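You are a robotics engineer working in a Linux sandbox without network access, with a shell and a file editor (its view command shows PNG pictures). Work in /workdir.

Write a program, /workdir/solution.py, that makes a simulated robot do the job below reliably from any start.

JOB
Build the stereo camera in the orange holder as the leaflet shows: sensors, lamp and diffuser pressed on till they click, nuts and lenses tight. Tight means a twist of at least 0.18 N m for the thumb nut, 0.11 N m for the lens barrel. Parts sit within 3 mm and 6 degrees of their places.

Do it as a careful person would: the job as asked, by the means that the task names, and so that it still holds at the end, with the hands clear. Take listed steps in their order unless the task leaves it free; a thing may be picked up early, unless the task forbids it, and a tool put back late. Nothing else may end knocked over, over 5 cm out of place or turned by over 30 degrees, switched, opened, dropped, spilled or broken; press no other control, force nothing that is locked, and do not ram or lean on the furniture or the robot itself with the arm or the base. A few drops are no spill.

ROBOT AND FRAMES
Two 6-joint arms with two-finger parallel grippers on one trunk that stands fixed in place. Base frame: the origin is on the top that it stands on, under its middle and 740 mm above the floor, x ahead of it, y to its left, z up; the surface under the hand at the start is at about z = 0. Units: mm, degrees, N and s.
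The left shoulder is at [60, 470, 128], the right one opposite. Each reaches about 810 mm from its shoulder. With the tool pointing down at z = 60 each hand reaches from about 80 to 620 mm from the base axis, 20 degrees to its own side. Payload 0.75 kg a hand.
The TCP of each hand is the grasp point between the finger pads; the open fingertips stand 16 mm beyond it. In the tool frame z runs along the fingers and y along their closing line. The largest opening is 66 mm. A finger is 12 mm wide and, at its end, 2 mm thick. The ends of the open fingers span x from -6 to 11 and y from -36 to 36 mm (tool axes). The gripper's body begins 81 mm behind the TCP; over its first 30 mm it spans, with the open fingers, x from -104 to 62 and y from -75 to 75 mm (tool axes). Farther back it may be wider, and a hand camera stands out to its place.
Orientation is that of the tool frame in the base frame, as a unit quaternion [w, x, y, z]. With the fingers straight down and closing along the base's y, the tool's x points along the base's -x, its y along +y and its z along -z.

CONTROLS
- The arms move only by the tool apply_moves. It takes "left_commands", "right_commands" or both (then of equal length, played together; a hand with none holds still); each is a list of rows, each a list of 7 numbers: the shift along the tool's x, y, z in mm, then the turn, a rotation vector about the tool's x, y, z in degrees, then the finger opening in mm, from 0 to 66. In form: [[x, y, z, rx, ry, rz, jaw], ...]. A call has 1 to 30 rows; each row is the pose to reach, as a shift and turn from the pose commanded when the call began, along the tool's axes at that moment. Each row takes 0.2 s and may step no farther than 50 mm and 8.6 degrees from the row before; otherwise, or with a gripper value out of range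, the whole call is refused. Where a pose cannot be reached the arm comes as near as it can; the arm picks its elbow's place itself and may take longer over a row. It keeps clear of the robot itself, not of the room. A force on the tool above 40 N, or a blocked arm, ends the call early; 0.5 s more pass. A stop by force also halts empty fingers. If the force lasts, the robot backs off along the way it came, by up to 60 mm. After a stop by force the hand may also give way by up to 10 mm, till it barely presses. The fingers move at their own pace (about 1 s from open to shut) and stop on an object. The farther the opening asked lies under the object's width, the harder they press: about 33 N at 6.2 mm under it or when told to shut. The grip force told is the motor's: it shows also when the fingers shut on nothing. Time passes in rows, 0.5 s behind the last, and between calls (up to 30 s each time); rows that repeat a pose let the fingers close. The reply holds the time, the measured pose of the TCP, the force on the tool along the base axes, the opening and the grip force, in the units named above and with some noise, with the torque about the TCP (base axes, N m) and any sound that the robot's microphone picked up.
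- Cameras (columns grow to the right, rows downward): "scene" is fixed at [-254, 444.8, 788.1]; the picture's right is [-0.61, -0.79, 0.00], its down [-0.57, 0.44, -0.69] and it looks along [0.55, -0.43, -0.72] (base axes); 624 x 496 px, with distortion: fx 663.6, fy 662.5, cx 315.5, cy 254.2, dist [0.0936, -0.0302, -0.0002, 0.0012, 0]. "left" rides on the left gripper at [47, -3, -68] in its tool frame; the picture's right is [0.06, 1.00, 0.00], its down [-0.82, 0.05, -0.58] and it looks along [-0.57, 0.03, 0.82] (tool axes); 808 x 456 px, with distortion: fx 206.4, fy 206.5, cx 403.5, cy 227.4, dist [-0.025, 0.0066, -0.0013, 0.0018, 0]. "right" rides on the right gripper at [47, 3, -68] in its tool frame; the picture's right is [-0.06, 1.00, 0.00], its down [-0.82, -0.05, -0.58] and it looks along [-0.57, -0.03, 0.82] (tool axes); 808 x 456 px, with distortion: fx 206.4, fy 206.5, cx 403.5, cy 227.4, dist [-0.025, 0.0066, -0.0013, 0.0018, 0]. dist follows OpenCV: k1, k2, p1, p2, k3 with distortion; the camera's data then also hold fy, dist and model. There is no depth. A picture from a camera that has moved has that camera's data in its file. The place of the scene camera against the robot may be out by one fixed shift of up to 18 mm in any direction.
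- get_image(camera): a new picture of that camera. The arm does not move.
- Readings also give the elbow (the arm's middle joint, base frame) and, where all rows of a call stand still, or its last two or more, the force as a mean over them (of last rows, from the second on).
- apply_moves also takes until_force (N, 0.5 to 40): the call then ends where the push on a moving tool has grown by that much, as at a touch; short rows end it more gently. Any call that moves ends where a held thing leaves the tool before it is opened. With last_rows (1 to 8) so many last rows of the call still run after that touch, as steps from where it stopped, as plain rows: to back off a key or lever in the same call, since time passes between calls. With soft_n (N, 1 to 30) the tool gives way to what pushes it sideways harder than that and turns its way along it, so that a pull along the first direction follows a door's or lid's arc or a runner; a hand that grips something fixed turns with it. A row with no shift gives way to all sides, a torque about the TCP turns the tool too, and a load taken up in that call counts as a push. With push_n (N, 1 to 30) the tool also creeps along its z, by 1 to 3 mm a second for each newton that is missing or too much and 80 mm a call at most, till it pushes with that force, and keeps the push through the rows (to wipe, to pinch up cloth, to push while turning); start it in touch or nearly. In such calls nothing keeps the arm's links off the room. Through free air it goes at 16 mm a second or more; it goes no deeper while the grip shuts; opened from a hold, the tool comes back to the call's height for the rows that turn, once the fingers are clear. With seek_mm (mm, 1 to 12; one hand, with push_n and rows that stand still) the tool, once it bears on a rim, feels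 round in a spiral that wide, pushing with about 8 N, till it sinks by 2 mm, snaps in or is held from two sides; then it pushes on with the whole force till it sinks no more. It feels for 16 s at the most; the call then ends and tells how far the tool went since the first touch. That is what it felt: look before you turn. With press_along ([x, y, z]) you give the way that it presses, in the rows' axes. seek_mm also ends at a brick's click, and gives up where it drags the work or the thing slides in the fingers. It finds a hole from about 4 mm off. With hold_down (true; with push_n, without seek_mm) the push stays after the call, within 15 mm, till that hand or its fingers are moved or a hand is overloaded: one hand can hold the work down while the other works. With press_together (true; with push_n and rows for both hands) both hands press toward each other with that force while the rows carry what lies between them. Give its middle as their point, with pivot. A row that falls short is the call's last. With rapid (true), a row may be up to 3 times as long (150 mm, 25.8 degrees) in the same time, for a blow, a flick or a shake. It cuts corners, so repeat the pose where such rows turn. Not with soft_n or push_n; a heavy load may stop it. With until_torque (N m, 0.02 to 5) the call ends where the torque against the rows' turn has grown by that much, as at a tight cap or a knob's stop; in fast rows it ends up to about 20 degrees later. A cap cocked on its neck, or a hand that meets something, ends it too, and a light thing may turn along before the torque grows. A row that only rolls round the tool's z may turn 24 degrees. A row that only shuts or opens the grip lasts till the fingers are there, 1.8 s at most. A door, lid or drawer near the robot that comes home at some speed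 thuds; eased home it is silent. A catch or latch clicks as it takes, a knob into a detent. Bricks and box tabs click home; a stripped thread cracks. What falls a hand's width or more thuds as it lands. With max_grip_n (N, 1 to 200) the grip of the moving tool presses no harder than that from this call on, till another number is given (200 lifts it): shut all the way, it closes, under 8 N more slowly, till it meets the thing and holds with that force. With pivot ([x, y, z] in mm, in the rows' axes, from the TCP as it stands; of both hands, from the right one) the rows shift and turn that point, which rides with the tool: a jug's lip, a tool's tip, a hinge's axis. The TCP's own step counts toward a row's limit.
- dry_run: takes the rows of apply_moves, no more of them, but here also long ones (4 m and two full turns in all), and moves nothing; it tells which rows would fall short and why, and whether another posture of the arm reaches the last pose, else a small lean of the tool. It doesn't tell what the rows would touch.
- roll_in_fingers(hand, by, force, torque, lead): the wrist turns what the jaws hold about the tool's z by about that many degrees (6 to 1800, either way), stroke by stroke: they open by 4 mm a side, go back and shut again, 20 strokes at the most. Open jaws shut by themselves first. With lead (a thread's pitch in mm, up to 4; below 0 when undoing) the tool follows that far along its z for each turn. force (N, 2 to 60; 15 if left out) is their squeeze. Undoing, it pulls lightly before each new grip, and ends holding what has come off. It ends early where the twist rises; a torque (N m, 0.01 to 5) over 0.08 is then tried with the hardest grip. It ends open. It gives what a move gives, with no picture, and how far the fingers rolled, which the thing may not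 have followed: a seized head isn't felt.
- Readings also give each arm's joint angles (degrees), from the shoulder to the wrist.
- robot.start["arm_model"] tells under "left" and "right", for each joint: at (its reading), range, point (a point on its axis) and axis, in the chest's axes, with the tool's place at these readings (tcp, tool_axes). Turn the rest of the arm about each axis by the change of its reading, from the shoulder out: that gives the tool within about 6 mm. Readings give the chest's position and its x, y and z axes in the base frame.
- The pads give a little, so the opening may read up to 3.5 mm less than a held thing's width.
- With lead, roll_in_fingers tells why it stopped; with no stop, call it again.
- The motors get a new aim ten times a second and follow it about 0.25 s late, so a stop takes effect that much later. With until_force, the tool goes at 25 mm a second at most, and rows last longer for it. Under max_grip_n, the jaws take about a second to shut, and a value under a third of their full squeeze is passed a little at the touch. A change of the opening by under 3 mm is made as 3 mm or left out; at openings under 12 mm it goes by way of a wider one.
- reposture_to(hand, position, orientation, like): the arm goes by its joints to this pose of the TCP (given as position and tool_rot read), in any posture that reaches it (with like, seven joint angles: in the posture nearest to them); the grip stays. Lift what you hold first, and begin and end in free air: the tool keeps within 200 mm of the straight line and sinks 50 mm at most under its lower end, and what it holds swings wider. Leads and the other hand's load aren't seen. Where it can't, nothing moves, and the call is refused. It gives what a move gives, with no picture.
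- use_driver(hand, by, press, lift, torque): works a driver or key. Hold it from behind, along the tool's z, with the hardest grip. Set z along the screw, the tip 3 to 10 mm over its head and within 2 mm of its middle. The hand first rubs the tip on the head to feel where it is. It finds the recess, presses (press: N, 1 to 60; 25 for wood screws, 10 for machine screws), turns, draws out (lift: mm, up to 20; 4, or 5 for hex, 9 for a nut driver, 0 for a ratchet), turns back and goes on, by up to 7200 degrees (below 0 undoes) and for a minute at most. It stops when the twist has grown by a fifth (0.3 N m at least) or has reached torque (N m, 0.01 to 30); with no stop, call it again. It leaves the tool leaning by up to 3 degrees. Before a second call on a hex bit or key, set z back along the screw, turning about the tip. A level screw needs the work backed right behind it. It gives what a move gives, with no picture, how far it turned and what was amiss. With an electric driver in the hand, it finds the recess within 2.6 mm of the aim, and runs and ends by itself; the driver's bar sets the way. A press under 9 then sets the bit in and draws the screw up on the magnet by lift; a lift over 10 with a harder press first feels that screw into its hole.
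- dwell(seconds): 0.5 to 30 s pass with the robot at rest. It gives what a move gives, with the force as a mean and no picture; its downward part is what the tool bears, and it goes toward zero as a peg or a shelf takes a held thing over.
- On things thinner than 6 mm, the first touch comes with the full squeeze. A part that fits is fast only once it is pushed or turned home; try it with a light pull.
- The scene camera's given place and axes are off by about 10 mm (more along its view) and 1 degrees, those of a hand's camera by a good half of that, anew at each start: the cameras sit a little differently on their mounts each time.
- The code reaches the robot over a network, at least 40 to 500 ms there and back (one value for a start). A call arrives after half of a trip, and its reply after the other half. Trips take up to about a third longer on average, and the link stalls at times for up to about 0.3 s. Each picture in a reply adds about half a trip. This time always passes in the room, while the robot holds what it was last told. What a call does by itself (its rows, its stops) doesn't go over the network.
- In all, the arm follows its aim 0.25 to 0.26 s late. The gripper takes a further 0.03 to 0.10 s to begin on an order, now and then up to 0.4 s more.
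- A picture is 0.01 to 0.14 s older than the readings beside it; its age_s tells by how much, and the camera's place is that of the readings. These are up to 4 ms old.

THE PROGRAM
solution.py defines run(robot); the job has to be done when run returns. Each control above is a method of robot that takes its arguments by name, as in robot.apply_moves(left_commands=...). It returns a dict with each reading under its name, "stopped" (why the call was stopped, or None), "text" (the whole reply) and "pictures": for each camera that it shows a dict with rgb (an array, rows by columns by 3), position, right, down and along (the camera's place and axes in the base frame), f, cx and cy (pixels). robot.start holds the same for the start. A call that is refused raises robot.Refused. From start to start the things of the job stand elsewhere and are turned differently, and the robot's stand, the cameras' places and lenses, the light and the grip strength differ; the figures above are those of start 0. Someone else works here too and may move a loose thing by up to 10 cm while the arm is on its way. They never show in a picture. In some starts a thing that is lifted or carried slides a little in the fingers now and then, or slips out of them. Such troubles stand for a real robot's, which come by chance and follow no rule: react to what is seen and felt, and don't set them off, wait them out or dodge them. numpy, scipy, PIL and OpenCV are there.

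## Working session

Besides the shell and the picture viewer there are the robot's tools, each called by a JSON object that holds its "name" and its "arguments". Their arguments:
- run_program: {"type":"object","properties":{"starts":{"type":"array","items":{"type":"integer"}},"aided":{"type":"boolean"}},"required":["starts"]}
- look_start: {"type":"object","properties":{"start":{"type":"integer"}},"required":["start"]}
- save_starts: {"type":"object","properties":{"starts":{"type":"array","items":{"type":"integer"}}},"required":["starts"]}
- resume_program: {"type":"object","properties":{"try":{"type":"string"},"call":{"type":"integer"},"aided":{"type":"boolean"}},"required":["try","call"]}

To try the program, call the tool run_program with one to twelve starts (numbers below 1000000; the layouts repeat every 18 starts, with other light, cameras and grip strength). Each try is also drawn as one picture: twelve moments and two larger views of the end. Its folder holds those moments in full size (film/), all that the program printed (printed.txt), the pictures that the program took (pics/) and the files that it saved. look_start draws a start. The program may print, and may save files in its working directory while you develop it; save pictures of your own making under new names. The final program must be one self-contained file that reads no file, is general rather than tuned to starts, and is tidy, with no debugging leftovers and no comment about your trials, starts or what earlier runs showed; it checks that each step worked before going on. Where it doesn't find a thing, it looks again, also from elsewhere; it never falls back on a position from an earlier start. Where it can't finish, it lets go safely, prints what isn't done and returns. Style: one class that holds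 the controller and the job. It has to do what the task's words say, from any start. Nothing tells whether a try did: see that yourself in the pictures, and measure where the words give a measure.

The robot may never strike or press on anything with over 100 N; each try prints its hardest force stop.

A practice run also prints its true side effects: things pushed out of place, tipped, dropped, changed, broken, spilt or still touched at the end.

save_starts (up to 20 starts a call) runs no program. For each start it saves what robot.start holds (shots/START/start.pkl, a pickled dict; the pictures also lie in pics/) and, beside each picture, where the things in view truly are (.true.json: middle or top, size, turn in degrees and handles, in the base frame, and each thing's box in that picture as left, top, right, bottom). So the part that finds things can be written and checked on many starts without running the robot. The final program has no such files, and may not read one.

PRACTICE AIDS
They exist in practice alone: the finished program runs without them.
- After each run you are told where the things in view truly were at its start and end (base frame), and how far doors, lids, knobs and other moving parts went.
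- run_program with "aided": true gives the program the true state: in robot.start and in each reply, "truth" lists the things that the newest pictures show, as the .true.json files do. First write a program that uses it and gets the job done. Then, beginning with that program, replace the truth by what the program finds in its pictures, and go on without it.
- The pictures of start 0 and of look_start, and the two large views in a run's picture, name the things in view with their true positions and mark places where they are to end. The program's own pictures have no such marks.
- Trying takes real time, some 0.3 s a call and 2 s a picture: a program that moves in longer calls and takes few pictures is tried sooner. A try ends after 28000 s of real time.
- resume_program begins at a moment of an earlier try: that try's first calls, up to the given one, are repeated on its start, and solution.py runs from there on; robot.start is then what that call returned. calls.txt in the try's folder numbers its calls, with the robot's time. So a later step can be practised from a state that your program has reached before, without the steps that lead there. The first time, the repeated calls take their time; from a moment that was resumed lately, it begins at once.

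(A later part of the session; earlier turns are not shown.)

```bash
cd /workdir; cat src/a_geometry.py src/b_shapes.py
```

```text
"""Builds the stereo camera in the orange holder, in the order of the leaflet.

Units are mm, degrees, N and s. Poses are 4 x 4 matrices; a part's frame lies in the middle of its
underside, with x along its length.
"""
import itertools
from collections import namedtuple
from types import SimpleNamespace

import cv2
import numpy as np
from numpy.linalg import inv, norm
from scipy.linalg import block_diag
from scipy.spatial import ConvexHull
from scipy.spatial.transform import Rotation

RAD = np.pi / 180
HANDS = ("left", "right")


# ---------------------------------------------------------------------------------------- geometry

def turn(vector):
    """Rotation matrix of a rotation vector."""
    return cv2.Rodrigues(np.array(vector, float) * RAD)[0]


def turn_vector(rotation):
    return Rotation.from_matrix(rotation).as_rotvec(degrees=True)


def frame(rotation=np.eye(3), place=(0, 0, 0)):
    pose = np.eye(4)
    pose[:3, :3], pose[:3, 3] = rotation, place
    return pose


def as_pose(six):
    """Pose of a shift followed by a rotation vector."""
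    return frame(turn(six[3:]), six[:3])


def as_six(pose):
    return np.r_[pose[:3, 3], turn_vector(pose[:3, :3])]


def upright(x=0.0, y=0.0, z=0.0, yaw=0.0):
    return as_pose([x, y, z, 0, 0, yaw])


def leaning(angle):
    """The turn that leans what is upright toward x."""
    return as_pose([0, 0, 0, 0, angle, 0])


def pointing_down(x=0.0, y=0.0, z=0.0, yaw=0.0):
    """Tool pose with the fingers down and the camera looking along the yaw."""
    return upright(x, y, z, yaw) @ np.diag([-1.0, 1, -1, 1])


def raised(pose, height):
    return upright(z=height) @ pose


def mapped(pose, points):
    return points @ pose[:3, :3].T + pose[:3, 3]


def pose_gap(goal, pose):
    """Shift and turn from the pose to the goal, along the outer frame's axes."""
    return np.r_[goal[:3, 3] - pose[:3, 3], turn_vector(goal[:3, :3] @ pose[:3, :3].T)]


def between(first, second, share):
    gap = pose_gap(second, first) * share
    return frame(turn(gap[3:]) @ first[:3, :3], first[:3, 3] + gap[:3])


def yaw_of(pose):
    return np.arctan2(-pose[0, 1], pose[1, 1]) / RAD


def bearing(vector):
    return np.arctan2(vector[1], vector[0]) / RAD


def tilt_of(pose):
    return np.arccos(np.clip(pose[2, 2], -1, 1)) / RAD


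def wrapped(angle, period=360.0):
    return (angle + period / 2) % period - period / 2


def nearest_rotation(matrix):
    left, _, right = np.linalg.svd(matrix)
    return left @ right


# -------------------------------------------------------------------------------------- kinematics

LEAST_BEND = 21

Chain = namedtuple("Chain", "used axes points zero limits tool")


def make_chain(model, chest):
    """The six moving joints of an arm model, in the base frame."""
    used = [j for j, (low, high) in enumerate(model["range"]) if high > low]
    axes = np.array(model["axis"], float)[used]
    tool = frame(nearest_rotation(np.array(model["tool_axes"]).T), np.array(model["tcp"]) + chest)
    return Chain(used, axes / norm(axes, axis=1)[:, None], np.array(model["point"])[used] + chest,
                 np.array(model["at"])[used], np.array(model["range"])[used], tool)


def forward(chain, joints):
    """Tool pose, and how it shifts and turns with each joint."""
    pose, axes, points = np.eye(4), [], []
    for axis, point, angle in zip(chain.axes, chain.points, joints - chain.zero):
        axes.append(pose[:3, :3] @ axis)
        points.append(mapped(pose, point))
        rotation = turn(axis * angle)
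        pose = pose @ frame(rotation, point - rotation @ point)
    pose = pose @ chain.tool
    return pose, np.hstack([np.cross(axes, pose[:3, 3] - points) * RAD, axes]).T


def inverse(chain, goal, joints):
    """Joint angles near the given ones that reach the goal, or None."""
    joints = np.array(joints, float)
    for _ in range(25):
        pose, jacobian = forward(chain, joints)
        gap = pose_gap(goal, pose)
        if np.abs(gap).max() < 2e-3:
            return joints
        step = np.linalg.solve(jacobian.T @ jacobian + 1e-4 * np.eye(6), jacobian.T @ gap)
        joints += step * min(1, 25 / np.abs(step).max())
        joints[2] = max(joints[2], 15)
    return None


def reach(chain, goal):
    """Joint angles within the limits that reach the goal with elbow and wrist bent, or None."""
    foot, joints = chain.points[0], chain.zero.copy()
    swing = wrapped(bearing(goal[:3, 3] - foot) - bearing(chain.tool[:3, 3] - foot))
    joints[0] += swing * chain.axes[0, 2]
    joints[5] = wrapped(joints[5] + (yaw_of(goal) - yaw_of(chain.tool) - swing) * chain.axes[5, 2])
    joints = inverse(chain, goal, joints)
    if joints is None or min(joints[2], joints[4]) < LEAST_BEND:
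        return None
    return joints if np.all((joints > chain.limits[:, 0] + 6) & (joints < chain.limits[:, 1] - 6)) else None


def radius_of(chain, pose):
    return norm((pose[:3, 3] - chain.points[0])[:2])


def shoulder_room(chain, joints):
    """How far the gripper's flanks and the wrist are from meeting the arm's own shoulder."""
    pose = forward(chain, joints)[0]
    flanks = mapped(pose, np.array([[0, 33, -60], [0, -33, -60], [-10, 0, -230]]))
    return norm((flanks - chain.points[0])[:, :2], axis=1).min() - (163 if pose[2, 3] < 110 else 90)


def droop(chain, joints):
    """How far the arm's weight turns each joint beyond its command."""
    return np.array([0, 0.0034 * (radius_of(chain, forward(chain, joints)[0]) - 65), 0.35, 0, 0, 0])


def stickiness(chain, joints):
    """How far each joint trails its command for friction."""
    return np.array([0.14, 0.2 + 0.002 * radius_of(chain, forward(chain, joints)[0]), 0.44, 0.25, 0.25, 0.25])


def read_joints(chain, reply, hand):
    """Joint angles that agree best with both the read angles and the read pose of the tool."""
    joints = np.array(reply[hand + "_joint angles"], float)[chain.used]
    w, x, y, z = reply[hand + "_tool_rot"]
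    pose, jacobian = forward(chain, joints)
    gap = pose_gap(frame(Rotation.from_quat([x, y, z, w]).as_matrix(), reply[hand + "_position"]), pose)
    weighted = jacobian.T * [0.3, 0.3, 0.3, 1, 1, 1]
    return joints + np.linalg.solve(weighted @ jacobian + np.eye(6), weighted @ gap)


def joint_path(chain, corners):
    """Joint angles for each row of a way through the corners, slow near each of them."""
    path = []
    for start, end in zip(corners, corners[1:]):
        shift = norm(pose_gap(forward(chain, end)[0], forward(chain, start)[0])[:3])
        roll = abs(end[5] - start[5]) + abs(end[0] - start[0])
        if max(shift, roll) > 1:
            count = int(max(shift / 30, roll / 6.5)) + 2
            shares = np.arange(1, count + 1) / count
            path += [start + (end - start) * (share - np.sin(2 * np.pi * share) / 20) for share in shares]
    return path or [corners[-1]]


def in_rows(start, aims):
    """The commanded poses, with more between them where a step would be too long for one row."""
    rows = []
    for last, aim in zip([start, *aims], aims):
        gap = pose_gap(aim, last)
        count = int(max(norm(gap[:3]) / 48, norm(gap[3:]) / 8.3)) + 1
        rows += [between(last, aim, k / count) for k in range(1, count + 1)]
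    return rows


def clearance(obstacles, points):
    """A lower bound on the distance from the points to convex obstacles, each given by its face planes."""
    return min((points @ planes[:, :3].T + planes[:, 3]).max(1).min() for planes in obstacles)


# ------------------------------------------------------------------------------------------ shapes

# Mixes of red, green, blue and greyness that are high on a surface and low on what lies around it.
ORANGE, BLUE, GREEN = (0.7, -0.2, -0.5, 0), (0, -0.7, 0.7, 0), (-0.25, 0.75, -0.5, 0)
BRASS, RED, SILVER = (0.4, 0.3, -0.58, 0), (0.5, -0.9, 0.2, 0), (0.1, 0, 0, 1)
DARK, WHITE, ANY = (-0.3, -0.4, -0.3, 0), (0.6, 0, 0.4, 0), (0, 0, 0, 0)

Solid = namedtuple("Solid", "middle reach planes starts ends sides colour")
Kind = namedtuple("Kind", "name size period hues solids")


def unlike(colour):
    return tuple(-share for share in colour)


def solid(corners, colour):
    """Convex hull of the corners. Without a colour it only hides what lies behind it."""
    hull = ConvexHull(corners)
    edges = [(*np.delete(hull.simplices[face], k), face, other)
             for face in range(len(hull.simplices)) for k, other in enumerate(hull.neighbors[face])
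             if face < other and hull.equations[face, :3] @ hull.equations[other, :3] < 0.9999]
    edges, middle = np.array(edges), corners.mean(0)
    return Solid(middle, norm(corners - middle, axis=1).max(), np.unique(hull.equations.round(4), axis=0),
                 corners[edges[:, 0]], corners[edges[:, 1]], hull.equations[edges[:, 2:]], colour)


def block(length, width, low, high, colour=None, x=0.0, y=0.0, rounding=0.0):
    signs = np.array(list(itertools.product((-1, 1), repeat=3)), float)
    half = np.array([length, width, high - low]) / 2 - rounding
    ways = np.vstack([np.eye(3), (1 - np.eye(3)) / np.sqrt(2)])
    corners = np.vstack([signs * (half + rounding * way) for way in ways])
    return solid(np.unique(corners, axis=0) + [x, y, (low + high) / 2], colour)


def turned(profile, colour=None, x=0.0, y=0.0):
    """Round solid with the given radii at the given heights."""
    count = 28 if max(profile)[0] > 6 else 14
    angles = np.arange(count) * 2 * np.pi / count
    ring = np.c_[np.cos(angles), np.sin(angles), np.zeros(count)] / np.cos(np.pi / count)
    return solid(np.vstack([ring * radius + [x, y, z] for radius, z in profile]), colour)


def rod(radius, low, high, colour=None, x=0.0, y=0.0):
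    return turned([(radius, low), (radius, high)], colour, x, y)


def disc(radius, z, colour, x=0.0, y=0.0):
    return rod(radius, z, z + 0.01, colour, x, y)


ENDS = (-1, 1)
STUD_X, OPTIC_X = 82.0, 36.0

HOLDER = Kind("holder", (250, 90, 8), 180, ("orange",), [
    block(250, 90, 0, 7.6, ORANGE, rounding=1.2),
    *[block(6, 44, 8, 17, x=99 * a) for a in ENDS],
    *[block(30, 6, 8, 17, x=75 * a, y=31 * b) for a in ENDS for b in ENDS],
    *[rod(4.1, 8, 8.6, unlike(ORANGE), 115.2 * a, 35.1 * b) for a in ENDS for b in ENDS]])
HOUSING = Kind("housing", (190, 54, 12), 180, ("pale", "grey"), [
    block(190, 54, 10, 12, SILVER), block(190, 54, 0, 3),
    *[block(6, 34, 3, 16, ANY, OPTIC_X * a) for a in ENDS], *[rod(5.8, 3, 16, ANY, STUD_X * a) for a in ENDS],
    *[turned([(2.1, 17), (2.1, 46), (1.4, 47)], ANY, STUD_X * a) for a in ENDS]])
BOARD = Kind("board", (180, 44, 2), 180, ("green",), [
    block(180, 44, 0, 1.6, GREEN), block(24, 24, 1.6, 14.6, DARK),
    *[disc(2.9, 1.6, unlike(GREEN), STUD_X * a) for a in ENDS],
    *[block(9.8, 9.8, 1.6, 5.6, WHITE, OPTIC_X * a) for a in ENDS]])
SENSOR = Kind("sensor", (22, 22, 13), 90, ("red",), [
    block(21.2, 21.2, 0, 13, RED), block(11, 11, 13, 13.01, unlike(RED))])
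COVER = Kind("cover", (190, 54, 23), 180, ("blue",), [
    block(190, 54, 0, 23.2, BLUE), rod(3.8, 23.2, 28.8, unlike(BLUE)),
    *[rod(8, 23.2, 28.2, unlike(BLUE), OPTIC_X * a) for a in ENDS],
    *[disc(4.8, 28.2, DARK, OPTIC_X * a) for a in ENDS],
    *[disc(2.7, 23.2, (0, -0.3, -0.7, 0), STUD_X * a) for a in ENDS]])
NUT = Kind("nut", (25, 25, 12), None, ("yellow", "gleaming"), [
    rod(12.2, 0, 11.8, ANY), disc(12.3, 11.8, BRASS), disc(2.8, 11.8, (-0.7, -0.3, 0, 0))])
LENS = Kind("lens", (27, 27, 28), None, ("dark",), [
    rod(13.5, 11.1, 28, DARK), rod(12, 0, 11.1, DARK), disc(9.3, 28, (-0.5, -0.5, 0, 0))])
LAMP = Kind("lamp", (18, 18, 20), None, ("yellow", "gleaming"), [
    rod(8.8, 0, 16, BRASS), turned([(5.3, 16), (5.3, 19), (4.1, 21.3)], (0, 0, 0.3, 0.6))])
DIFFUSER = Kind("diffuser", (18, 18, 16), None, ("white", "pale"), [
    turned([(9.2, 0), (9.2, 9.6), (8.4, 12), (6.9, 14.5), (3.4, 16)], SILVER)])
LEAFLET = Kind("leaflet", (420, 193, 265), 360, ("pale",), [
    solid(np.array([[x, y, z] for x in (-212, 212) for y, z in ((-2, 0), (195, 0), (195, 268))], float), None)])

# Sharp edges of a finger, with y counted from its pad: start, end, outward way, least opening to see it.
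FINGER_EDGES = [((8.97, 2.38, 13.5), (16.37, 19.15, -24.0), (0, 1, 0), 0),
                ((6.5, -0.14, 15.92), (0.51, -0.14, 15.98), (0, -1, 0), 30),
                ((-2.48, 0.14, 13.28), (-24.35, 6.28, -46.56), (0, -1, 0), 15)]
FINGER_HULL = np.array([[8.5, -0.2, 16], [8.5, 1.3, 16], [-1.5, -0.2, 16], [16.5, 19.5, -24], [17, 1, -30],
                        [22, 30, -36], [22, 34, -55], [-26, 6.8, -52], [-30, 8, -66], [-30, 40, -66],
                        [10, 40, -66]])
# A finger's cross-sections: z, least and greatest x, thickness.
FINGER_SECTIONS = [(16, -2, 9, 2), (4, -6, 11, 7), (-9, -11, 14, 13), (-22, -16, 17, 19), (-34, -20, 20, 26), (-50, -26, 22, 33),
                   (-66, -30, 22, 40)]
TIP = 16.0
PAD_X = 3.0

# The robot's mast and the feet of its arms.
FIXTURES = [rod(62, 0, 900), *[rod(108, 0, 60, x=60, y=470 * a) for a in ENDS]]


# The tilts at which a small part comes to lie when it falls over.
TIPPINGS = dict(sensor=(90, 180), nut=(90,), lens=(90, 180), lamp=(90,), diffuser=(90, 117, 180))

# What more there is to see of a part that has fallen over.
UNDERSIDES = dict(nut=[rod(12.25, -0.05, 11.85, (0, 0, -1, 0)), disc(2.8, -0.1, (-0.7, -0.3, 0, 0))],
                  lens=[disc(12.3, 8.1, ANY), disc(12.3, 10, ANY), disc(8.6, -0.05, DARK)],
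                  diffuser=[disc(5.6, -0.05, DARK)])

# The end of a part (1 the top, -1 the underside, 0 neither) whose middle stands out from the rest, in
# what colour, and by how much at least.
MARKS = dict(sensor=(1, unlike(RED), 35), lens=(1, BLUE, 7), lamp=(1, (0, 0, 1, 0), 20), nut=(0, (0, 0, 1, 0), 20),
             diffuser=(-1, DARK, 15))


def resting(kind, attitude):
    """The pose, turned like the attitude, in which a part touches the table with its middle over the origin."""
    pose = frame(attitude[:3, :3]) @ upright(z=-kind.size[2] / 2)
    return raised(pose, -min(mapped(pose, piece.starts)[:, 2].min() for piece in kind.solids))


def tipping_of(pose):
    """The tilt of a part that has fallen over, and 0 for one that stands."""
    return tilt_of(pose) if tilt_of(pose) > 45 else 0.0


def hand_points(opening):
    """Points spread over the outside of the fingers and the gripper's body, in the tool's frame."""
    fingers = [[x, side * (opening / 2 + y), z] for z, back, front, thickness in FINGER_SECTIONS
               for x in (back, front) for y in (1, thickness) for side in ENDS]
    face = [[x, y, -81] for x in np.linspace(-104, 62, 9) for y in np.linspace(-75, 75, 8)]
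    camera = [[x, y, -55] for x in (50, 70) for y in (-20, 0, 20)]
    return np.array(fingers + face + camera + [[x, y, -125] for x, y, _ in face if x in (-104, 62) or abs(y) == 75])


def outline(piece, pose):
    """Points on a solid's outline and the outward normals there, for its pose in the camera's frame."""
    eye = inv(pose)[:, 3]
    front = piece.sides @ eye > 0
    rim = front[:, 0] != front[:, 1]
    starts, spans = piece.starts[rim], (piece.ends - piece.starts)[rim]
    normals = np.cross(spans, starts - eye[:3])
    normals *= np.sign(((starts - piece.middle) * normals).sum(1))[:, None]
    counts = np.clip(norm(spans, axis=1) // 2.5, 1, 40).astype(int)
    edge = np.repeat(np.arange(len(counts)), counts)
    share = (np.arange(len(edge)) - (np.cumsum(counts) - counts)[edge] + 0.5) / counts[edge]
    return mapped(pose, starts[edge] + spans[edge] * share[:, None]), normals[edge] @ pose[:3, :3].T


def hidden_by(piece, pose, points):
    """Which of the points, given in the camera's frame, lie in or behind the solid."""
    middle = mapped(pose, piece.middle)
    near = norm(np.cross(points, middle), axis=1) < piece.reach * norm(points, axis=1)
    normals = piece.planes[:, :3] @ pose[:3, :3].T
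    room = normals @ pose[:3, 3] - piece.planes[:, 3] - 0.15
    rate = points[near] @ normals.T + 1e-12
    enter = np.where(rate < 0, room / rate, 0).max(1)
    leave = np.where(rate > 0, room / rate, 1).min(1)
    near[near] = np.maximum(enter, 0) < np.minimum(leave, 1)
    return near


def finger_outline(width, mount):
    """Points on the fingers' edges and the outward normals there, in the camera's frame."""
    points, normals = [], []
    for (start, end, outward, least), side in itertools.product(FINGER_EDGES, ENDS):
        if width >= least:
            line = (np.linspace(start, end, 14) + [0, width / 2, 0]) * [1, side, 1]
            normal = np.cross(line[-1] - line[0], line[0] - mount[:3, 3])
            points.append(line)
            normals.append(np.tile(normal * np.sign(normal[1] * outward[1] * side), (len(line), 1)))
    return mapped(inv(mount), np.vstack(points)), np.vstack(normals) @ mount[:3, :3]
```

```bash
cd /workdir; cat src/c_vision.py src/d_estimate.py
```

```text
# ---------------------------------------------------------------------------------------- pictures

TABLE_COLOUR = np.array([130, 170, 168], np.float32)
MAP_LEVEL, MAP_HALF = 6.0, 400

View = namedtuple("View", "rgb focal centre distortion covered")
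Chart = namedtuple("Chart", "corner eye seen rgb classes")
Sighting = namedtuple("Sighting", "score seen pose")


def camera_pose(picture):
    axes = np.column_stack([picture["right"], picture["down"], picture["along"]])
    return frame(nearest_rotation(axes), picture["position"])


def colour_gains(picture):
    """Gains that undo a camera's brightness and colour cast, judged by the table."""
    hue, saturation, value = cv2.split(cv2.cvtColor(picture["rgb"].astype(np.float32) / 255, cv2.COLOR_RGB2HSV))
    table = (hue > 145) & (hue < 202) & (saturation > 0.13) & (saturation < 0.45) & (value > 0.25)
    if table.sum() < 2000:
        return np.ones(3, np.float32)
    return TABLE_COLOUR / np.median(picture["rgb"][table], axis=0).astype(np.float32)


def make_view(picture, gains, mount, width):
    rgb = cv2.GaussianBlur(picture["rgb"].astype(np.float32) * gains, (0, 0), 0.6)
    focal = np.array([picture["f"], picture.get("fy", picture["f"])])
    centre = np.array([picture["cx"], picture["cy"]])
    covered = np.zeros(rgb.shape[:2], np.uint8)
    for side in ENDS:
        finger = mapped(inv(mount), (FINGER_HULL + [0, width / 2, 0]) * [1, side, 1])
        pixels = finger[:, :2] / np.maximum(finger[:, 2:], 3) * focal + centre
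        cv2.fillConvexPoly(covered, cv2.convexHull(pixels.round().astype(np.int32)), 1)
    covered[[0, -1]] = covered[:, [0, -1]] = 1
    return View(rgb, focal, centre, np.array(picture.get("dist", np.zeros(5)), float),
                cv2.dilate(covered, np.ones((7, 7), np.uint8)))


def project(view, points):
    x, y = np.moveaxis(np.clip(points[..., :2] / np.maximum(points[..., 2:], 1e-3), -3, 3), -1, 0)
    k1, k2, p1, p2, k3 = view.distortion
    square = x * x + y * y
    swell = 1 + square * (k1 + square * (k2 + square * k3))
    return np.stack([x * swell + 2 * p1 * x * y + p2 * (square + 2 * x * x),
                     y * swell + 2 * p2 * x * y + p1 * (square + 2 * y * y)], -1) * view.focal + view.centre


def sample(image, pixels, method=cv2.INTER_CUBIC):
    return cv2.remap(image, pixels.astype(np.float32), None, method, borderMode=cv2.BORDER_REPLICATE)


def in_sight(view, pixels):
    columns, rows = np.moveaxis(np.clip(pixels.round(), 0, np.array(view.covered.shape[::-1]) - 1).astype(int), -1, 0)
    return view.covered[rows, columns] == 0


def edge_slopes(view, points, normals):
    """Pixels that an outline goes outward for each millimetre that a point moves in the camera's frame."""
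    return normals / norm(normals[:, :2], axis=1, keepdims=True) * view.focal[0] / points[:, 2:]


def find_edges(view, points, normals, colours, reach):
    """Searches across an outline for the edge that shows it; gives its distance in pixels and its contrast."""
    across = normals[:, :2] / norm(normals[:, :2], axis=1, keepdims=True)
    span = np.ceil(np.max(reach)) + 1.5
    steps = np.arange(-span, span + 0.1, 0.5)
    lines = sample(view.rgb, project(view, points)[:, None] + across[:, None] * steps[:, None])
    lines = np.dstack([lines, -150 * np.ptp(lines, axis=2) / (np.abs(lines).max(2) + 20)])
    falls = lines[:, :-2] - lines[:, 2:]
    falls = np.where(colours.any(1)[:, None], (falls * colours[:, None]).sum(2), norm(falls[..., :3], axis=2) / 1.7)
    before, at, after, steps = falls[:, :-2], falls[:, 1:-1], falls[:, 2:], steps[2:-2]
    off = np.abs(steps) / np.reshape(reach, (-1, 1))
    merit = np.where((at >= before) & (at > after) & (off <= 1.1), at, 0) * np.exp(-0.7 * off ** 2)
    best = np.arange(len(points)), merit.argmax(1)
    bend = np.minimum(before[best] - 2 * at[best] + after[best], -1e-6)
    distance = steps[best[1]] + np.clip(0.25 * (before[best] - after[best]) / bend, -0.5, 0.5)
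    return distance, np.where(merit[best] > 0, at[best], 0)


def edge_rates(points, slopes):
    """Pixels that an outline moves for each shift and turn about the frame's origin."""
    return np.hstack([slopes, np.cross(points, slopes) * RAD])


def trust(misfit, scale):
    return 1 / (1 + 0.5 * (misfit / scale) ** 2) ** 2 / scale ** 2


def fit_mount(shots, given):
    """The camera's true pose on the hand, from the fingers' edges in views with the given openings."""
    def contrast(shift):
        total = 0
        for darkness, view, points, across in coarse:
            pixels = project(view, points[None] - shift[:, None])
            total += (sample(darkness, pixels - 3 * across) - sample(darkness, pixels + 3 * across)).mean(1)
        return total

    coarse = []
    for view, width in shots:
        points, normals = finger_outline(width, given)
        darkness = cv2.GaussianBlur(np.clip((110 - view.rgb.max(2)) / 40, 0, 1), (0, 0), 1.5)
        coarse.append((darkness, view, points, normals[:, :2] / norm(normals[:, :2], axis=1, keepdims=True)))
    shifts = np.mgrid[-12:12.1:1.5, -12:12.1:1.5, -27:27.1:3].reshape(3, -1).T
    error = np.r_[shifts[contrast(shifts).argmax()], 0, 0, 0]
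    firmness = np.diag(1 / np.array([8, 8, 15, 0.6, 0.6, 0.6]) ** 2)
    for reach in (10, 8, 6, 4, 3, 2, 2):
        matrix, pull = firmness.copy(), -firmness @ error
        for view, width in shots:
            points, normals = finger_outline(width, given @ as_pose(error))
            distance, strength = find_edges(view, points, normals, np.tile(DARK, (len(points), 1)), reach)
            rates = -edge_rates(points, edge_slopes(view, points, normals))
            weight = trust(distance, max(0.4, reach / 3)) * (strength > 10)
            matrix += rates.T @ (rates * weight[:, None])
            pull += rates.T @ (weight * distance)
        error += np.linalg.solve(matrix, pull)
    return given @ as_pose(error)


def colour_classes(rgb):
    hue, saturation, value = cv2.split(cv2.cvtColor(np.maximum(rgb, 0) / 255, cv2.COLOR_RGB2HSV))

    def band(low, high, least):
        return ((hue - low) % 360 < high - low) & (saturation > least) & (value > 0.16)

    table = band(152, 198, 0.13) & (saturation < 0.5) & (value > 0.22)
    grey = ~table & (saturation < 0.17)
    yellow = band(34, 75, 0.22)
    return dict(table=table, red=band(-20, 13, 0.35), orange=band(13, 34, 0.35), yellow=yellow,
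                gleaming=yellow | (grey | band(20, 90, 0.1)) & (value > 0.78),
                green=band(75, 150, 0.16), blue=band(203, 240, 0.35) & (value > 0.25),
                dark=~table & (value < 0.4) | (grey | band(200, 260, 0.1)) & (value < 0.62),
                grey=grey & (value > 0.15), pale=grey & (value > 0.42), white=grey & (value > 0.62))


def chart_of(view, camera):
    """The view's colours laid out on the table, with one cell for each millimetre."""
    eye = camera[:3, 3]
    half = int(min(MAP_HALF, 1.5 * eye[2]))
    offsets = np.mgrid[-half:half + 1, -half:half + 1].T.astype(np.float32)
    points = np.dstack([offsets, np.full(offsets.shape[:2], MAP_LEVEL - eye[2])]) @ camera[:3, :3]
    pixels = project(view, points)
    seen = in_sight(view, pixels) & (points[..., 2] > 20) & (norm(offsets, axis=2) < half)
    rgb = sample(view.rgb, pixels, cv2.INTER_LINEAR)
    return Chart(eye[:2] - half, eye, seen, rgb, {hue: cells & seen for hue, cells in colour_classes(rgb).items()})


def on_chart(chart, points):
    rays = points - chart.eye
    return chart.eye[:2] + rays[:, :2] * (MAP_LEVEL - chart.eye[2]) / rays[:, 2:] - chart.corner


def shadow(chart, kind, pose):
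    """Outline of a thing's main body on a chart."""
    body = kind.solids[:2 if kind.name in ("housing", "lens") else 1]
    corners = np.vstack([ends for piece in body for ends in (piece.starts, piece.ends)])
    return cv2.convexHull(on_chart(chart, mapped(pose, corners)).astype(np.float32))[:, 0]


def centroid(polygon):
    moments = cv2.moments(polygon)
    return np.array([moments["m10"], moments["m01"]]) / moments["m00"]


def mark_agrees(chart, kind, pose, body):
    """Whether the end that a part turns to the camera looks as it should beside the colour of its body."""
    marked, colour, least = MARKS[kind.name]
    eye = mapped(inv(pose), chart.eye)
    end = np.sign(eye[2])
    middle = on_chart(chart, mapped(pose, np.array([[0, 0, kind.size[2] * (end > 0)]])))[0]
    contrast = np.median((cv2.getRectSubPix(chart.rgb, (4, 4), tuple(middle)) - body) @ colour[:3])
    return abs(eye[2]) < 0.4 * norm(eye) or (contrast > least) == (end == marked)


def match(chart, kind, pose, patch, marked):
    """How well a thing at the pose, with the table around it, explains a patch of its colour."""
    corners = shadow(chart, kind, pose).round().astype(np.int32)
    both = np.vstack([corners, patch])
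    low, high = np.maximum(both.min(0) - 10, 0), both.max(0) + 11
    window = np.s_[low[1]:high[1], low[0]:high[0]]
    seen = chart.seen[window]
    expected, shown = (cv2.fillPoly(np.zeros(seen.shape, np.uint8), [polygon - low], 1) for polygon in (corners, patch))
    around = (cv2.dilate(expected, np.ones((17, 17))) > cv2.dilate(expected, np.ones((7, 7)))) & seen
    overlap = (expected & shown & seen).sum() / max(((expected | shown) & seen).sum(), 1)
    clear = chart.classes["table"][window][around].sum() / max(around.sum(), 1)
    share = min((expected & seen).sum() / cv2.contourArea(corners), 1)
    score = overlap * min(0.25 + clear, 1) * min(share / (0.9 if kind.size[0] < 50 else 0.6), 1)
    if marked and not mark_agrees(chart, kind, pose, np.median(chart.rgb[window][shown > 0], axis=0)):
        score *= 0.7
    return Sighting(score * (0.93 if tipping_of(pose) else 1), share, pose)


def is_bare(chart, kind, pose):
    """Whether the chart shows nothing but table where a thing should stand."""
    corners = shadow(chart, kind, pose).round().astype(np.int32)
    expected = cv2.fillPoly(np.zeros(chart.seen.shape, np.uint8), [corners], 1) > 0
    return (expected & chart.classes["table"]).sum() > 0.8 * cv2.contourArea(corners)


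def patches(chart, kind):
    """Convex outlines of the patches that have a thing's colour and roughly its size."""
    for hue in kind.hues:
        cells = cv2.morphologyEx(chart.classes[hue].astype(np.uint8), cv2.MORPH_CLOSE, np.ones((3, 3)))
        cells = cv2.morphologyEx(cells, cv2.MORPH_OPEN, np.ones((11, 11) if kind is HOUSING else (3, 3)))
        for contour in cv2.findContours(cells, cv2.RETR_LIST, cv2.CHAIN_APPROX_SIMPLE)[0]:
            patch = cv2.convexHull(contour)[:, 0]
            if 0.3 < cv2.contourArea(patch) / np.prod(kind.size[:2]) < 3:
                yield patch


def sightings(chart, kind, upset=False):
    """Poses in which the chart shows a thing of this kind on the table, the best first.

    The thing is taken to stand, unless it may have been upset.
    """
    length, width, _ = kind.size
    tilts, found = TIPPINGS.get(kind.name, ()) if upset else (), []
    for patch in patches(chart, kind):
        middle, sides, angle = cv2.minAreaRect(patch)
        middle = centroid(patch) if length == width else np.array(middle)
        start = upright(*(middle + chart.corner), 0, angle + 90 * (sides[1] > sides[0]))
        poses = [start, *(start @ upright(yaw=yaw) @ resting(kind, leaning(tilt))
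                          for tilt in tilts for yaw in range(0, 360 if tilt < 180 else 1, 30 if kind.period else 15))]
        for pose in poses + poses:
            pose[:2, 3] += middle - centroid(shadow(chart, kind, pose))
        slack = max(length - max(sides), 0) / 2
        poses += [start @ upright(slack * end) for end in ENDS if length > width]
        found += [match(chart, kind, pose, patch, bool(tilts) or "yellow" in kind.hues) for pose in poses]
    return sorted((sighting for sighting in found if sighting.score > 0.5), key=lambda sighting: -sighting.score)


def find_leaflet(charts):
    """Pose of the leaflet's lower edge, with y toward its back: a pale strip that ends on the table."""
    step, corner = 4.0, np.array([200.0, -600.0])
    grid = np.mgrid[:170, :300].T * step + corner
    pale, table = (sum(cv2.remap(chart.classes[hue].astype(np.float32), (grid - chart.corner).astype(np.float32),
                                 None, cv2.INTER_NEAREST) for chart in charts) for hue in ("pale", "table"))
    paleness = ((pale - table) / (pale + table + 0.2)).astype(np.float32)
    best = (0.0, None)
    for yaw in range(-135, -44, 2):
        x, y = np.moveaxis((np.mgrid[-64:65, -64:65].T * step) @ turn([0, 0, yaw])[:2, :2], -1, 0)
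        beyond, line = np.abs(x) - LEAFLET.size[0] / 2, (y > 1) & (y < 13)
        zones = [(line & (beyond < 0), 1), (line & (beyond < 0) & (beyond > -25), 1),
                 ((y < -1) & (y > -16) & (beyond < 0), -1), (line & (beyond > 4) & (beyond < 35), -1)]
        merit = np.prod([0.5 + 0.5 * sign * cv2.filter2D(paleness, -1, (zone / zone.sum()).astype(np.float32),
                                                         borderType=cv2.BORDER_CONSTANT) for zone, sign in zones], 0)
        spot = np.unravel_index(merit.argmax(), merit.shape)
        if merit[spot] > best[0]:
            best = merit[spot], upright(*grid[spot], 0, yaw)
    return Sighting(best[0], 1.0, best[1])


# ----------------------------------------------------------------------------------------- the job

# Standard deviations: of an arm's joint zeros and foot, of what these leave unexplained at the tool,
# of the camera's mount, and of a part that stands or is held.
ARM_DOUBT = [1, 1.5, 1.5, 2.5, 2, 2.5, 6, 6, 3]
SWAY_DOUBT = np.array([0.25, 0.25, 0.25, 0.12, 0.12, 0.08])
LOOSE_SWAY = np.array([2.5, 2.5, 2.5, 0.6, 0.6, 0.6])
MOUNT_DOUBT = [0.2, 0.2, 0.3, 0.15, 0.15, 0.1]
STANDING_DOUBT = [40, 40, 0.01, 0.01, 0.01, 25]
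HELD_DOUBT = np.array([1.5, 0.5, 1.0, 0.7, 0.7, 1.5])
PUSHED_DOUBT = np.array([0.3, 0.05, 1.2, 0.2, 1.2, 0.1])
SLID_DOUBT = np.array([1.5, 0.5, 3, 1, 4, 1.5])
RELEASED_DOUBT = np.array([1.5, 1.5, 1.5, 1, 1, 2])
SEATED_DOUBT = np.array([0.5, 0.5, 0.15, 0.1, 0.1, 0.4])
THREAD_DOUBT = np.array([0.25, 0.25, 0.8, 0.5, 0.5, 0.01])
PLAY = dict(housing=[0.6, 0.6, 0, 0, 0, 0.3], board=[0.4, 0.4, 0, 0, 0, 0.2], cover=[0.3, 0.3, 0, 0, 0, 0.15])

STIFFNESS = np.array([2.6, 2.6, 2.6, 1, 1, 1]) * 1000
WIGGLE = 1.5
CLEAR_HEIGHT = 115.0
LEAST_SUPPORT = 0.55
LEVEL = 2.0

# Places (x, y toward the arm's own side, z, yaw toward that side) from which a hand looks over the table.
OVERVIEW = [(440, 300, 230, 0), (250, 230, 250, 0), (50, 240, 250, 0)]
SECOND_LOOKS = [(470, 440, 210, 20), (270, 450, 210, 0), (300, 90, 210, -30), (170, 120, 210, -70), (20, 290, 210, -80),
                (400, 220, 220, -60), (330, 330, 210, 80)]
PARKING = (230, 400, 190, 0)

# How a part is held: the fingertips' height over the part's support, its width there, the yaws and leans
# of the tool, and the place along the part. Spare grips only serve to move a part that is hard to get at.
Grip = namedtuple("Grip", "tips width yaws leans x", defaults=((0,), 0))
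ALL_ROUND = range(0, 180, 15)
LEANS = (0, 8, -8, 15, -15, 22, -22, 30, -30)
MOST_LEAN = 40
GRIPS = dict(housing=Grip(3.2, 54, (0,)), board=Grip(4.5, 24, (90,)), sensor=Grip(3.5, 21.5, (0, 90)),
             cover=Grip(6, 54, (0,)), nut=Grip(3.2, 24.5, ALL_ROUND), lens=Grip(13, 27, ALL_ROUND),
             lamp=Grip(4, 17.5, ALL_ROUND), diffuser=Grip(3.2, 18, ALL_ROUND))
SPARE_GRIPS = dict(housing=[Grip(6, 6, (90,), LEANS, OPTIC_X * a) for a in ENDS],
                   cover=[Grip(24.5, 16, ALL_ROUND, LEANS, OPTIC_X * a) for a in ENDS])

# The leaflet's steps: what goes on what, where, from what height over its seat it is guided, at what
# height its catch or thread begins, and the twist in N m that makes it tight.
Step = namedtuple("Step", "kind onto places height entry fixing catch twist", defaults=(0, 0))
STEPS = [Step(HOUSING, HOLDER, (0,), 8, 9, "lay"),
         Step(BOARD, HOUSING, (0,), 16, 31, "lay"),
         Step(SENSOR, BOARD, (OPTIC_X, -OPTIC_X), 1.6, 4, "click", 1.2),
         Step(COVER, HOUSING, (0,), 14.3, 32.7, "lay"),
         Step(NUT, COVER, (STUD_X, -STUD_X), 23.2, 9.5, "screw", 4.6, 0.18),
         Step(LENS, COVER, (OPTIC_X, -OPTIC_X), 23.2, 5, "screw", 2.5, 0.11),
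         Step(LAMP, COVER, (0,), 23.2, 5.6, "click", 2.4),
         Step(DIFFUSER, LAMP, (0,), 16, 5, "click", 1.5)]
PITCH = 0.8
STROKE = 150.0
ATTEMPTS = 14

SEARCH = [(0, 0), (0, 0), (0.9, 0), (-0.9, 0), (0, 0.9), (0, -0.9), (1.6, 0), (-1.6, 0)]

Fit = namedtuple("Fit", "state doubt support overall")
Job = namedtuple("Job", "arm part carrier seat step")


class CameraBuilder:
    """Controls both arms and does the job.

    Arms, cameras and parts are nodes of one tree: each has a carrier (None for the table), a base
    pose on it, and a slot in one vector of small corrections that the hand cameras' pictures refine.
    """

    def __init__(self, robot):
        self.robot = robot
        self.state, self.doubt = np.zeros(0), np.zeros((0, 0))
        self.arms = [self.make_arm(hand) for hand in HANDS]
        self.holder = self.make_node(HOLDER)
        self.parts = [self.make_node(kind) for kind in
                      (HOUSING, BOARD, SENSOR, SENSOR, COVER, NUT, NUT, LENS, LENS, LAMP, DIFFUSER)]
        self.leaflet = self.make_node(LEAFLET)
        self.decoys, self.upset, self.faults, self.clicks = [], set(), [], 0
        self.note(robot.start)

    # ------------------------------------------------------------------------- where things are

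    def make_node(self, kind=None, carrier=None, base=None, doubt=STANDING_DOUBT):
        slot = np.arange(len(doubt)) + len(self.state)
        self.state = np.r_[self.state, np.zeros(len(doubt))]
        self.doubt = block_diag(self.doubt, np.diag(np.square(doubt)))
        return SimpleNamespace(kind=kind, carrier=carrier, base=base, slot=slot, chain=None, score=0.0)

    def make_arm(self, hand):
        start = self.robot.start
        arm = self.make_node(doubt=ARM_DOUBT)
        arm.hand, arm.gains = hand, colour_gains(start["pictures"][hand])
        arm.chain = make_chain(start["arm_model"][hand], np.array(start["chest position"]))
        arm.joints = read_joints(arm.chain, start, hand)
        arm.aim = arm.looked_from = forward(arm.chain, arm.joints)[0]
        arm.bias, arm.drag, arm.adrift, arm.oriented, arm.grip = np.zeros(6), np.zeros(6), True, False, None
        arm.jaw = arm.width = min(start[hand + "_width"], 66.0)
        given = inv(arm.aim) @ camera_pose(start["pictures"][hand])
        mount = fit_mount([(make_view(start["pictures"][hand], arm.gains, given, arm.width), arm.width)], given)
        arm.tool = self.make_node(None, arm, np.eye(4), SWAY_DOUBT)
        arm.camera = self.make_node(None, arm.tool, mount, MOUNT_DOUBT)
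        return arm

    def attach(self, node, carrier, base, doubt):
        """Forgets where a node was and takes it to be at the base pose on its carrier."""
        node.carrier, node.base = carrier, base
        self.state[node.slot] = 0
        self.doubt[node.slot] = self.doubt[:, node.slot] = 0
        self.doubt[node.slot, node.slot] = np.square(doubt)

    def loosen(self, part, doubt):
        """Adds to the doubt about a part, along its carrier's axes."""
        along = block_diag(part.base[:3, :3], part.base[:3, :3])
        self.doubt[np.ix_(part.slot, part.slot)] += along.T @ np.diag(np.square(doubt)) @ along

    def put_on(self, part, carrier, base, doubt):
        """Like attach, with the doubt given along the carrier's axes."""
        self.attach(part, carrier, base, np.full(6, 0.01))
        self.loosen(part, doubt)

    def stir(self):
        """Allows for a touch having shifted the built parts within their play, and a held one in the fingers."""
        for part in self.parts:
            if self.is_built(part):
                self.doubt[part.slot, part.slot] += np.square(PLAY.get(part.kind.name, 0))
            elif self.hand_of(part):
                self.loosen(part, PUSHED_DOUBT)

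    def locate(self, node, state):
        """A node's pose in the base frame, and how it shifts and turns with each correction."""
        if node is None:
            return np.eye(4), np.zeros((6, len(state)))
        error = state[node.slot]
        outer, rates = self.locate(node.carrier, state)
        if node.chain:
            pose, rates[:, node.slot[:6]] = forward(node.chain, node.joints + error[:6])
            rates[:3, node.slot[6:]] = np.eye(3)
            return upright(*error[6:]) @ pose, rates
        pose = outer @ node.base @ as_pose(error)
        rates[:3] += np.cross(rates[3:].T, pose[:3, 3] - outer[:3, 3]).T * RAD
        rates[:3, node.slot[:3]] = rates[3:, node.slot[3:]] = (outer @ node.base)[:3, :3]
        return pose, rates

    def pose(self, node):
        return self.locate(node, self.state)[0]

    def picture(self, arm):
        """A new view from the arm's camera."""
        picture = self.robot.get_image(camera=arm.hand)["pictures"][arm.hand]
        return self.view_of(arm, picture)

    def view_of(self, arm, picture):
        """The view in a picture just taken. The sway known from the last one fades with the way since."""
        here = forward(arm.chain, arm.joints)[0]
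        kept = 0.9 * np.exp(-norm(pose_gap(here, arm.looked_from) / [200, 200, 200, 60, 60, 60]))
        slot, arm.looked_from = arm.tool.slot, here
        self.state[slot] *= kept
        self.doubt[slot] *= kept
        self.doubt[:, slot] *= kept
        self.doubt[slot, slot] += (1 - kept ** 2) * SWAY_DOUBT ** 2
        return make_view(picture, arm.gains, arm.camera.base, arm.width)

    def measure(self, arm, view, nodes, state, doubt, reach):
        """Finds the edges of the nodes' solids in a view, near where the state puts them."""
        camera, camera_rates = self.locate(arm.camera, state)
        located = [self.locate(node, state) for node in nodes]
        pieces = [(k, piece, inv(camera) @ located[k][0]) for k, node in enumerate(nodes)
                  for piece in node.kind.solids + UNDERSIDES.get(node.kind.name, []) * bool(tipping_of(located[k][0]))]
        drawn = [(k, piece, *outline(piece, pose)) for k, piece, pose in pieces
                 if piece.colour and (piece.colour != ANY or reach <= 3)]
        points, normals = (np.vstack([entry[column] for entry in drawn]) for column in (2, 3))
        group = np.repeat(np.arange(len(drawn)), [len(entry[2]) for entry in drawn])
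        shown = (points[:, 2] > 15) & (np.abs(points[:, 0]) < 2.1 * points[:, 2]) & in_sight(view, project(view, points))
        shown &= points @ camera[2, :3] < -0.4 * norm(points, axis=1)
        for _, piece, pose in pieces:
            shown[shown] = ~hidden_by(piece, pose, points[shown])
        points, normals, group = points[shown], normals[shown], group[shown]
        if len(points) == 0:
            return None
        owner = np.array([entry[0] for entry in drawn])[group]
        spots, slopes = mapped(camera, points), edge_slopes(view, points, normals) @ camera[:3, :3].T
        rates = -edge_rates(spots - camera[:3, 3], slopes) @ camera_rates
        for k, (pose, own_rates) in enumerate(located):
            rates[owner == k] += edge_rates(spots[owner == k] - pose[:3, 3], slopes[owner == k]) @ own_rates
        reach = np.clip(1.5 + 4 * np.sqrt((rates @ doubt * rates).sum(1)), 2, reach)
        colours = np.array([entry[1].colour for entry in drawn], np.float32)[group]
        scale = view.focal[0] / points[:, 2]
        sizes = np.array([entry[1].reach for entry in drawn])[group] * scale
        distance, strength = find_edges(view, points, normals, colours, np.clip(0.8 * sizes, 2, reach))
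        return SimpleNamespace(points=points, owner=owner, group=group, rates=rates, reach=reach,
                               distance=distance, sharp=strength > 5, blur=0.3 + 0.12 * scale)

    def fit(self, arm, view, nodes, state, doubt):
        """Refines all corrections from a view, starting at the given state; nothing is kept yet.

        Each solid counts as a few measurements only, and may look a little larger or smaller than it is.
        The support of a node is the share of its visible outline that lies on an edge.
        """
        count, firmness = len(state), inv(doubt)
        for reach in (26, 18, 12, 8, 5, 3, 2, 2):
            edges = self.measure(arm, view, nodes, state, doubt, reach)
            if edges is None:
                return Fit(self.state, doubt, np.zeros(len(nodes)), 0.0)
            _, group, sizes = np.unique(edges.group, return_inverse=True, return_counts=True)
            rates = np.hstack([edges.rates, np.eye(len(sizes))[group]])
            prior = block_diag(firmness, np.eye(len(sizes)) / 0.3 ** 2)
            pull = np.r_[firmness @ (self.state - state), np.zeros(len(sizes))]
            share, step = edges.sharp * np.minimum(0.6, 10 / sizes)[group], np.zeros(len(prior))
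            for _ in range(4):
                weight = share * trust(edges.distance - rates @ step, np.maximum(edges.blur, (edges.reach - 1) / 2.5))
                matrix = prior + rates.T @ (rates * weight[:, None])
                step = np.linalg.solve(matrix, pull + rates.T @ (weight * edges.distance))
            state = state + step[:count]
        on_edge = edges.sharp & (np.abs(edges.distance - edges.rates @ step[:count]) < 2.6 * edges.blur)
        support = np.bincount(edges.owner, on_edge, len(nodes)) / np.maximum(np.bincount(edges.owner, None, len(nodes)), 12)
        doubt = inv(matrix)[:count, :count]
        return Fit(state, (doubt + doubt.T) / 2, support, on_edge.sum() / max(len(on_edge), 12))
```

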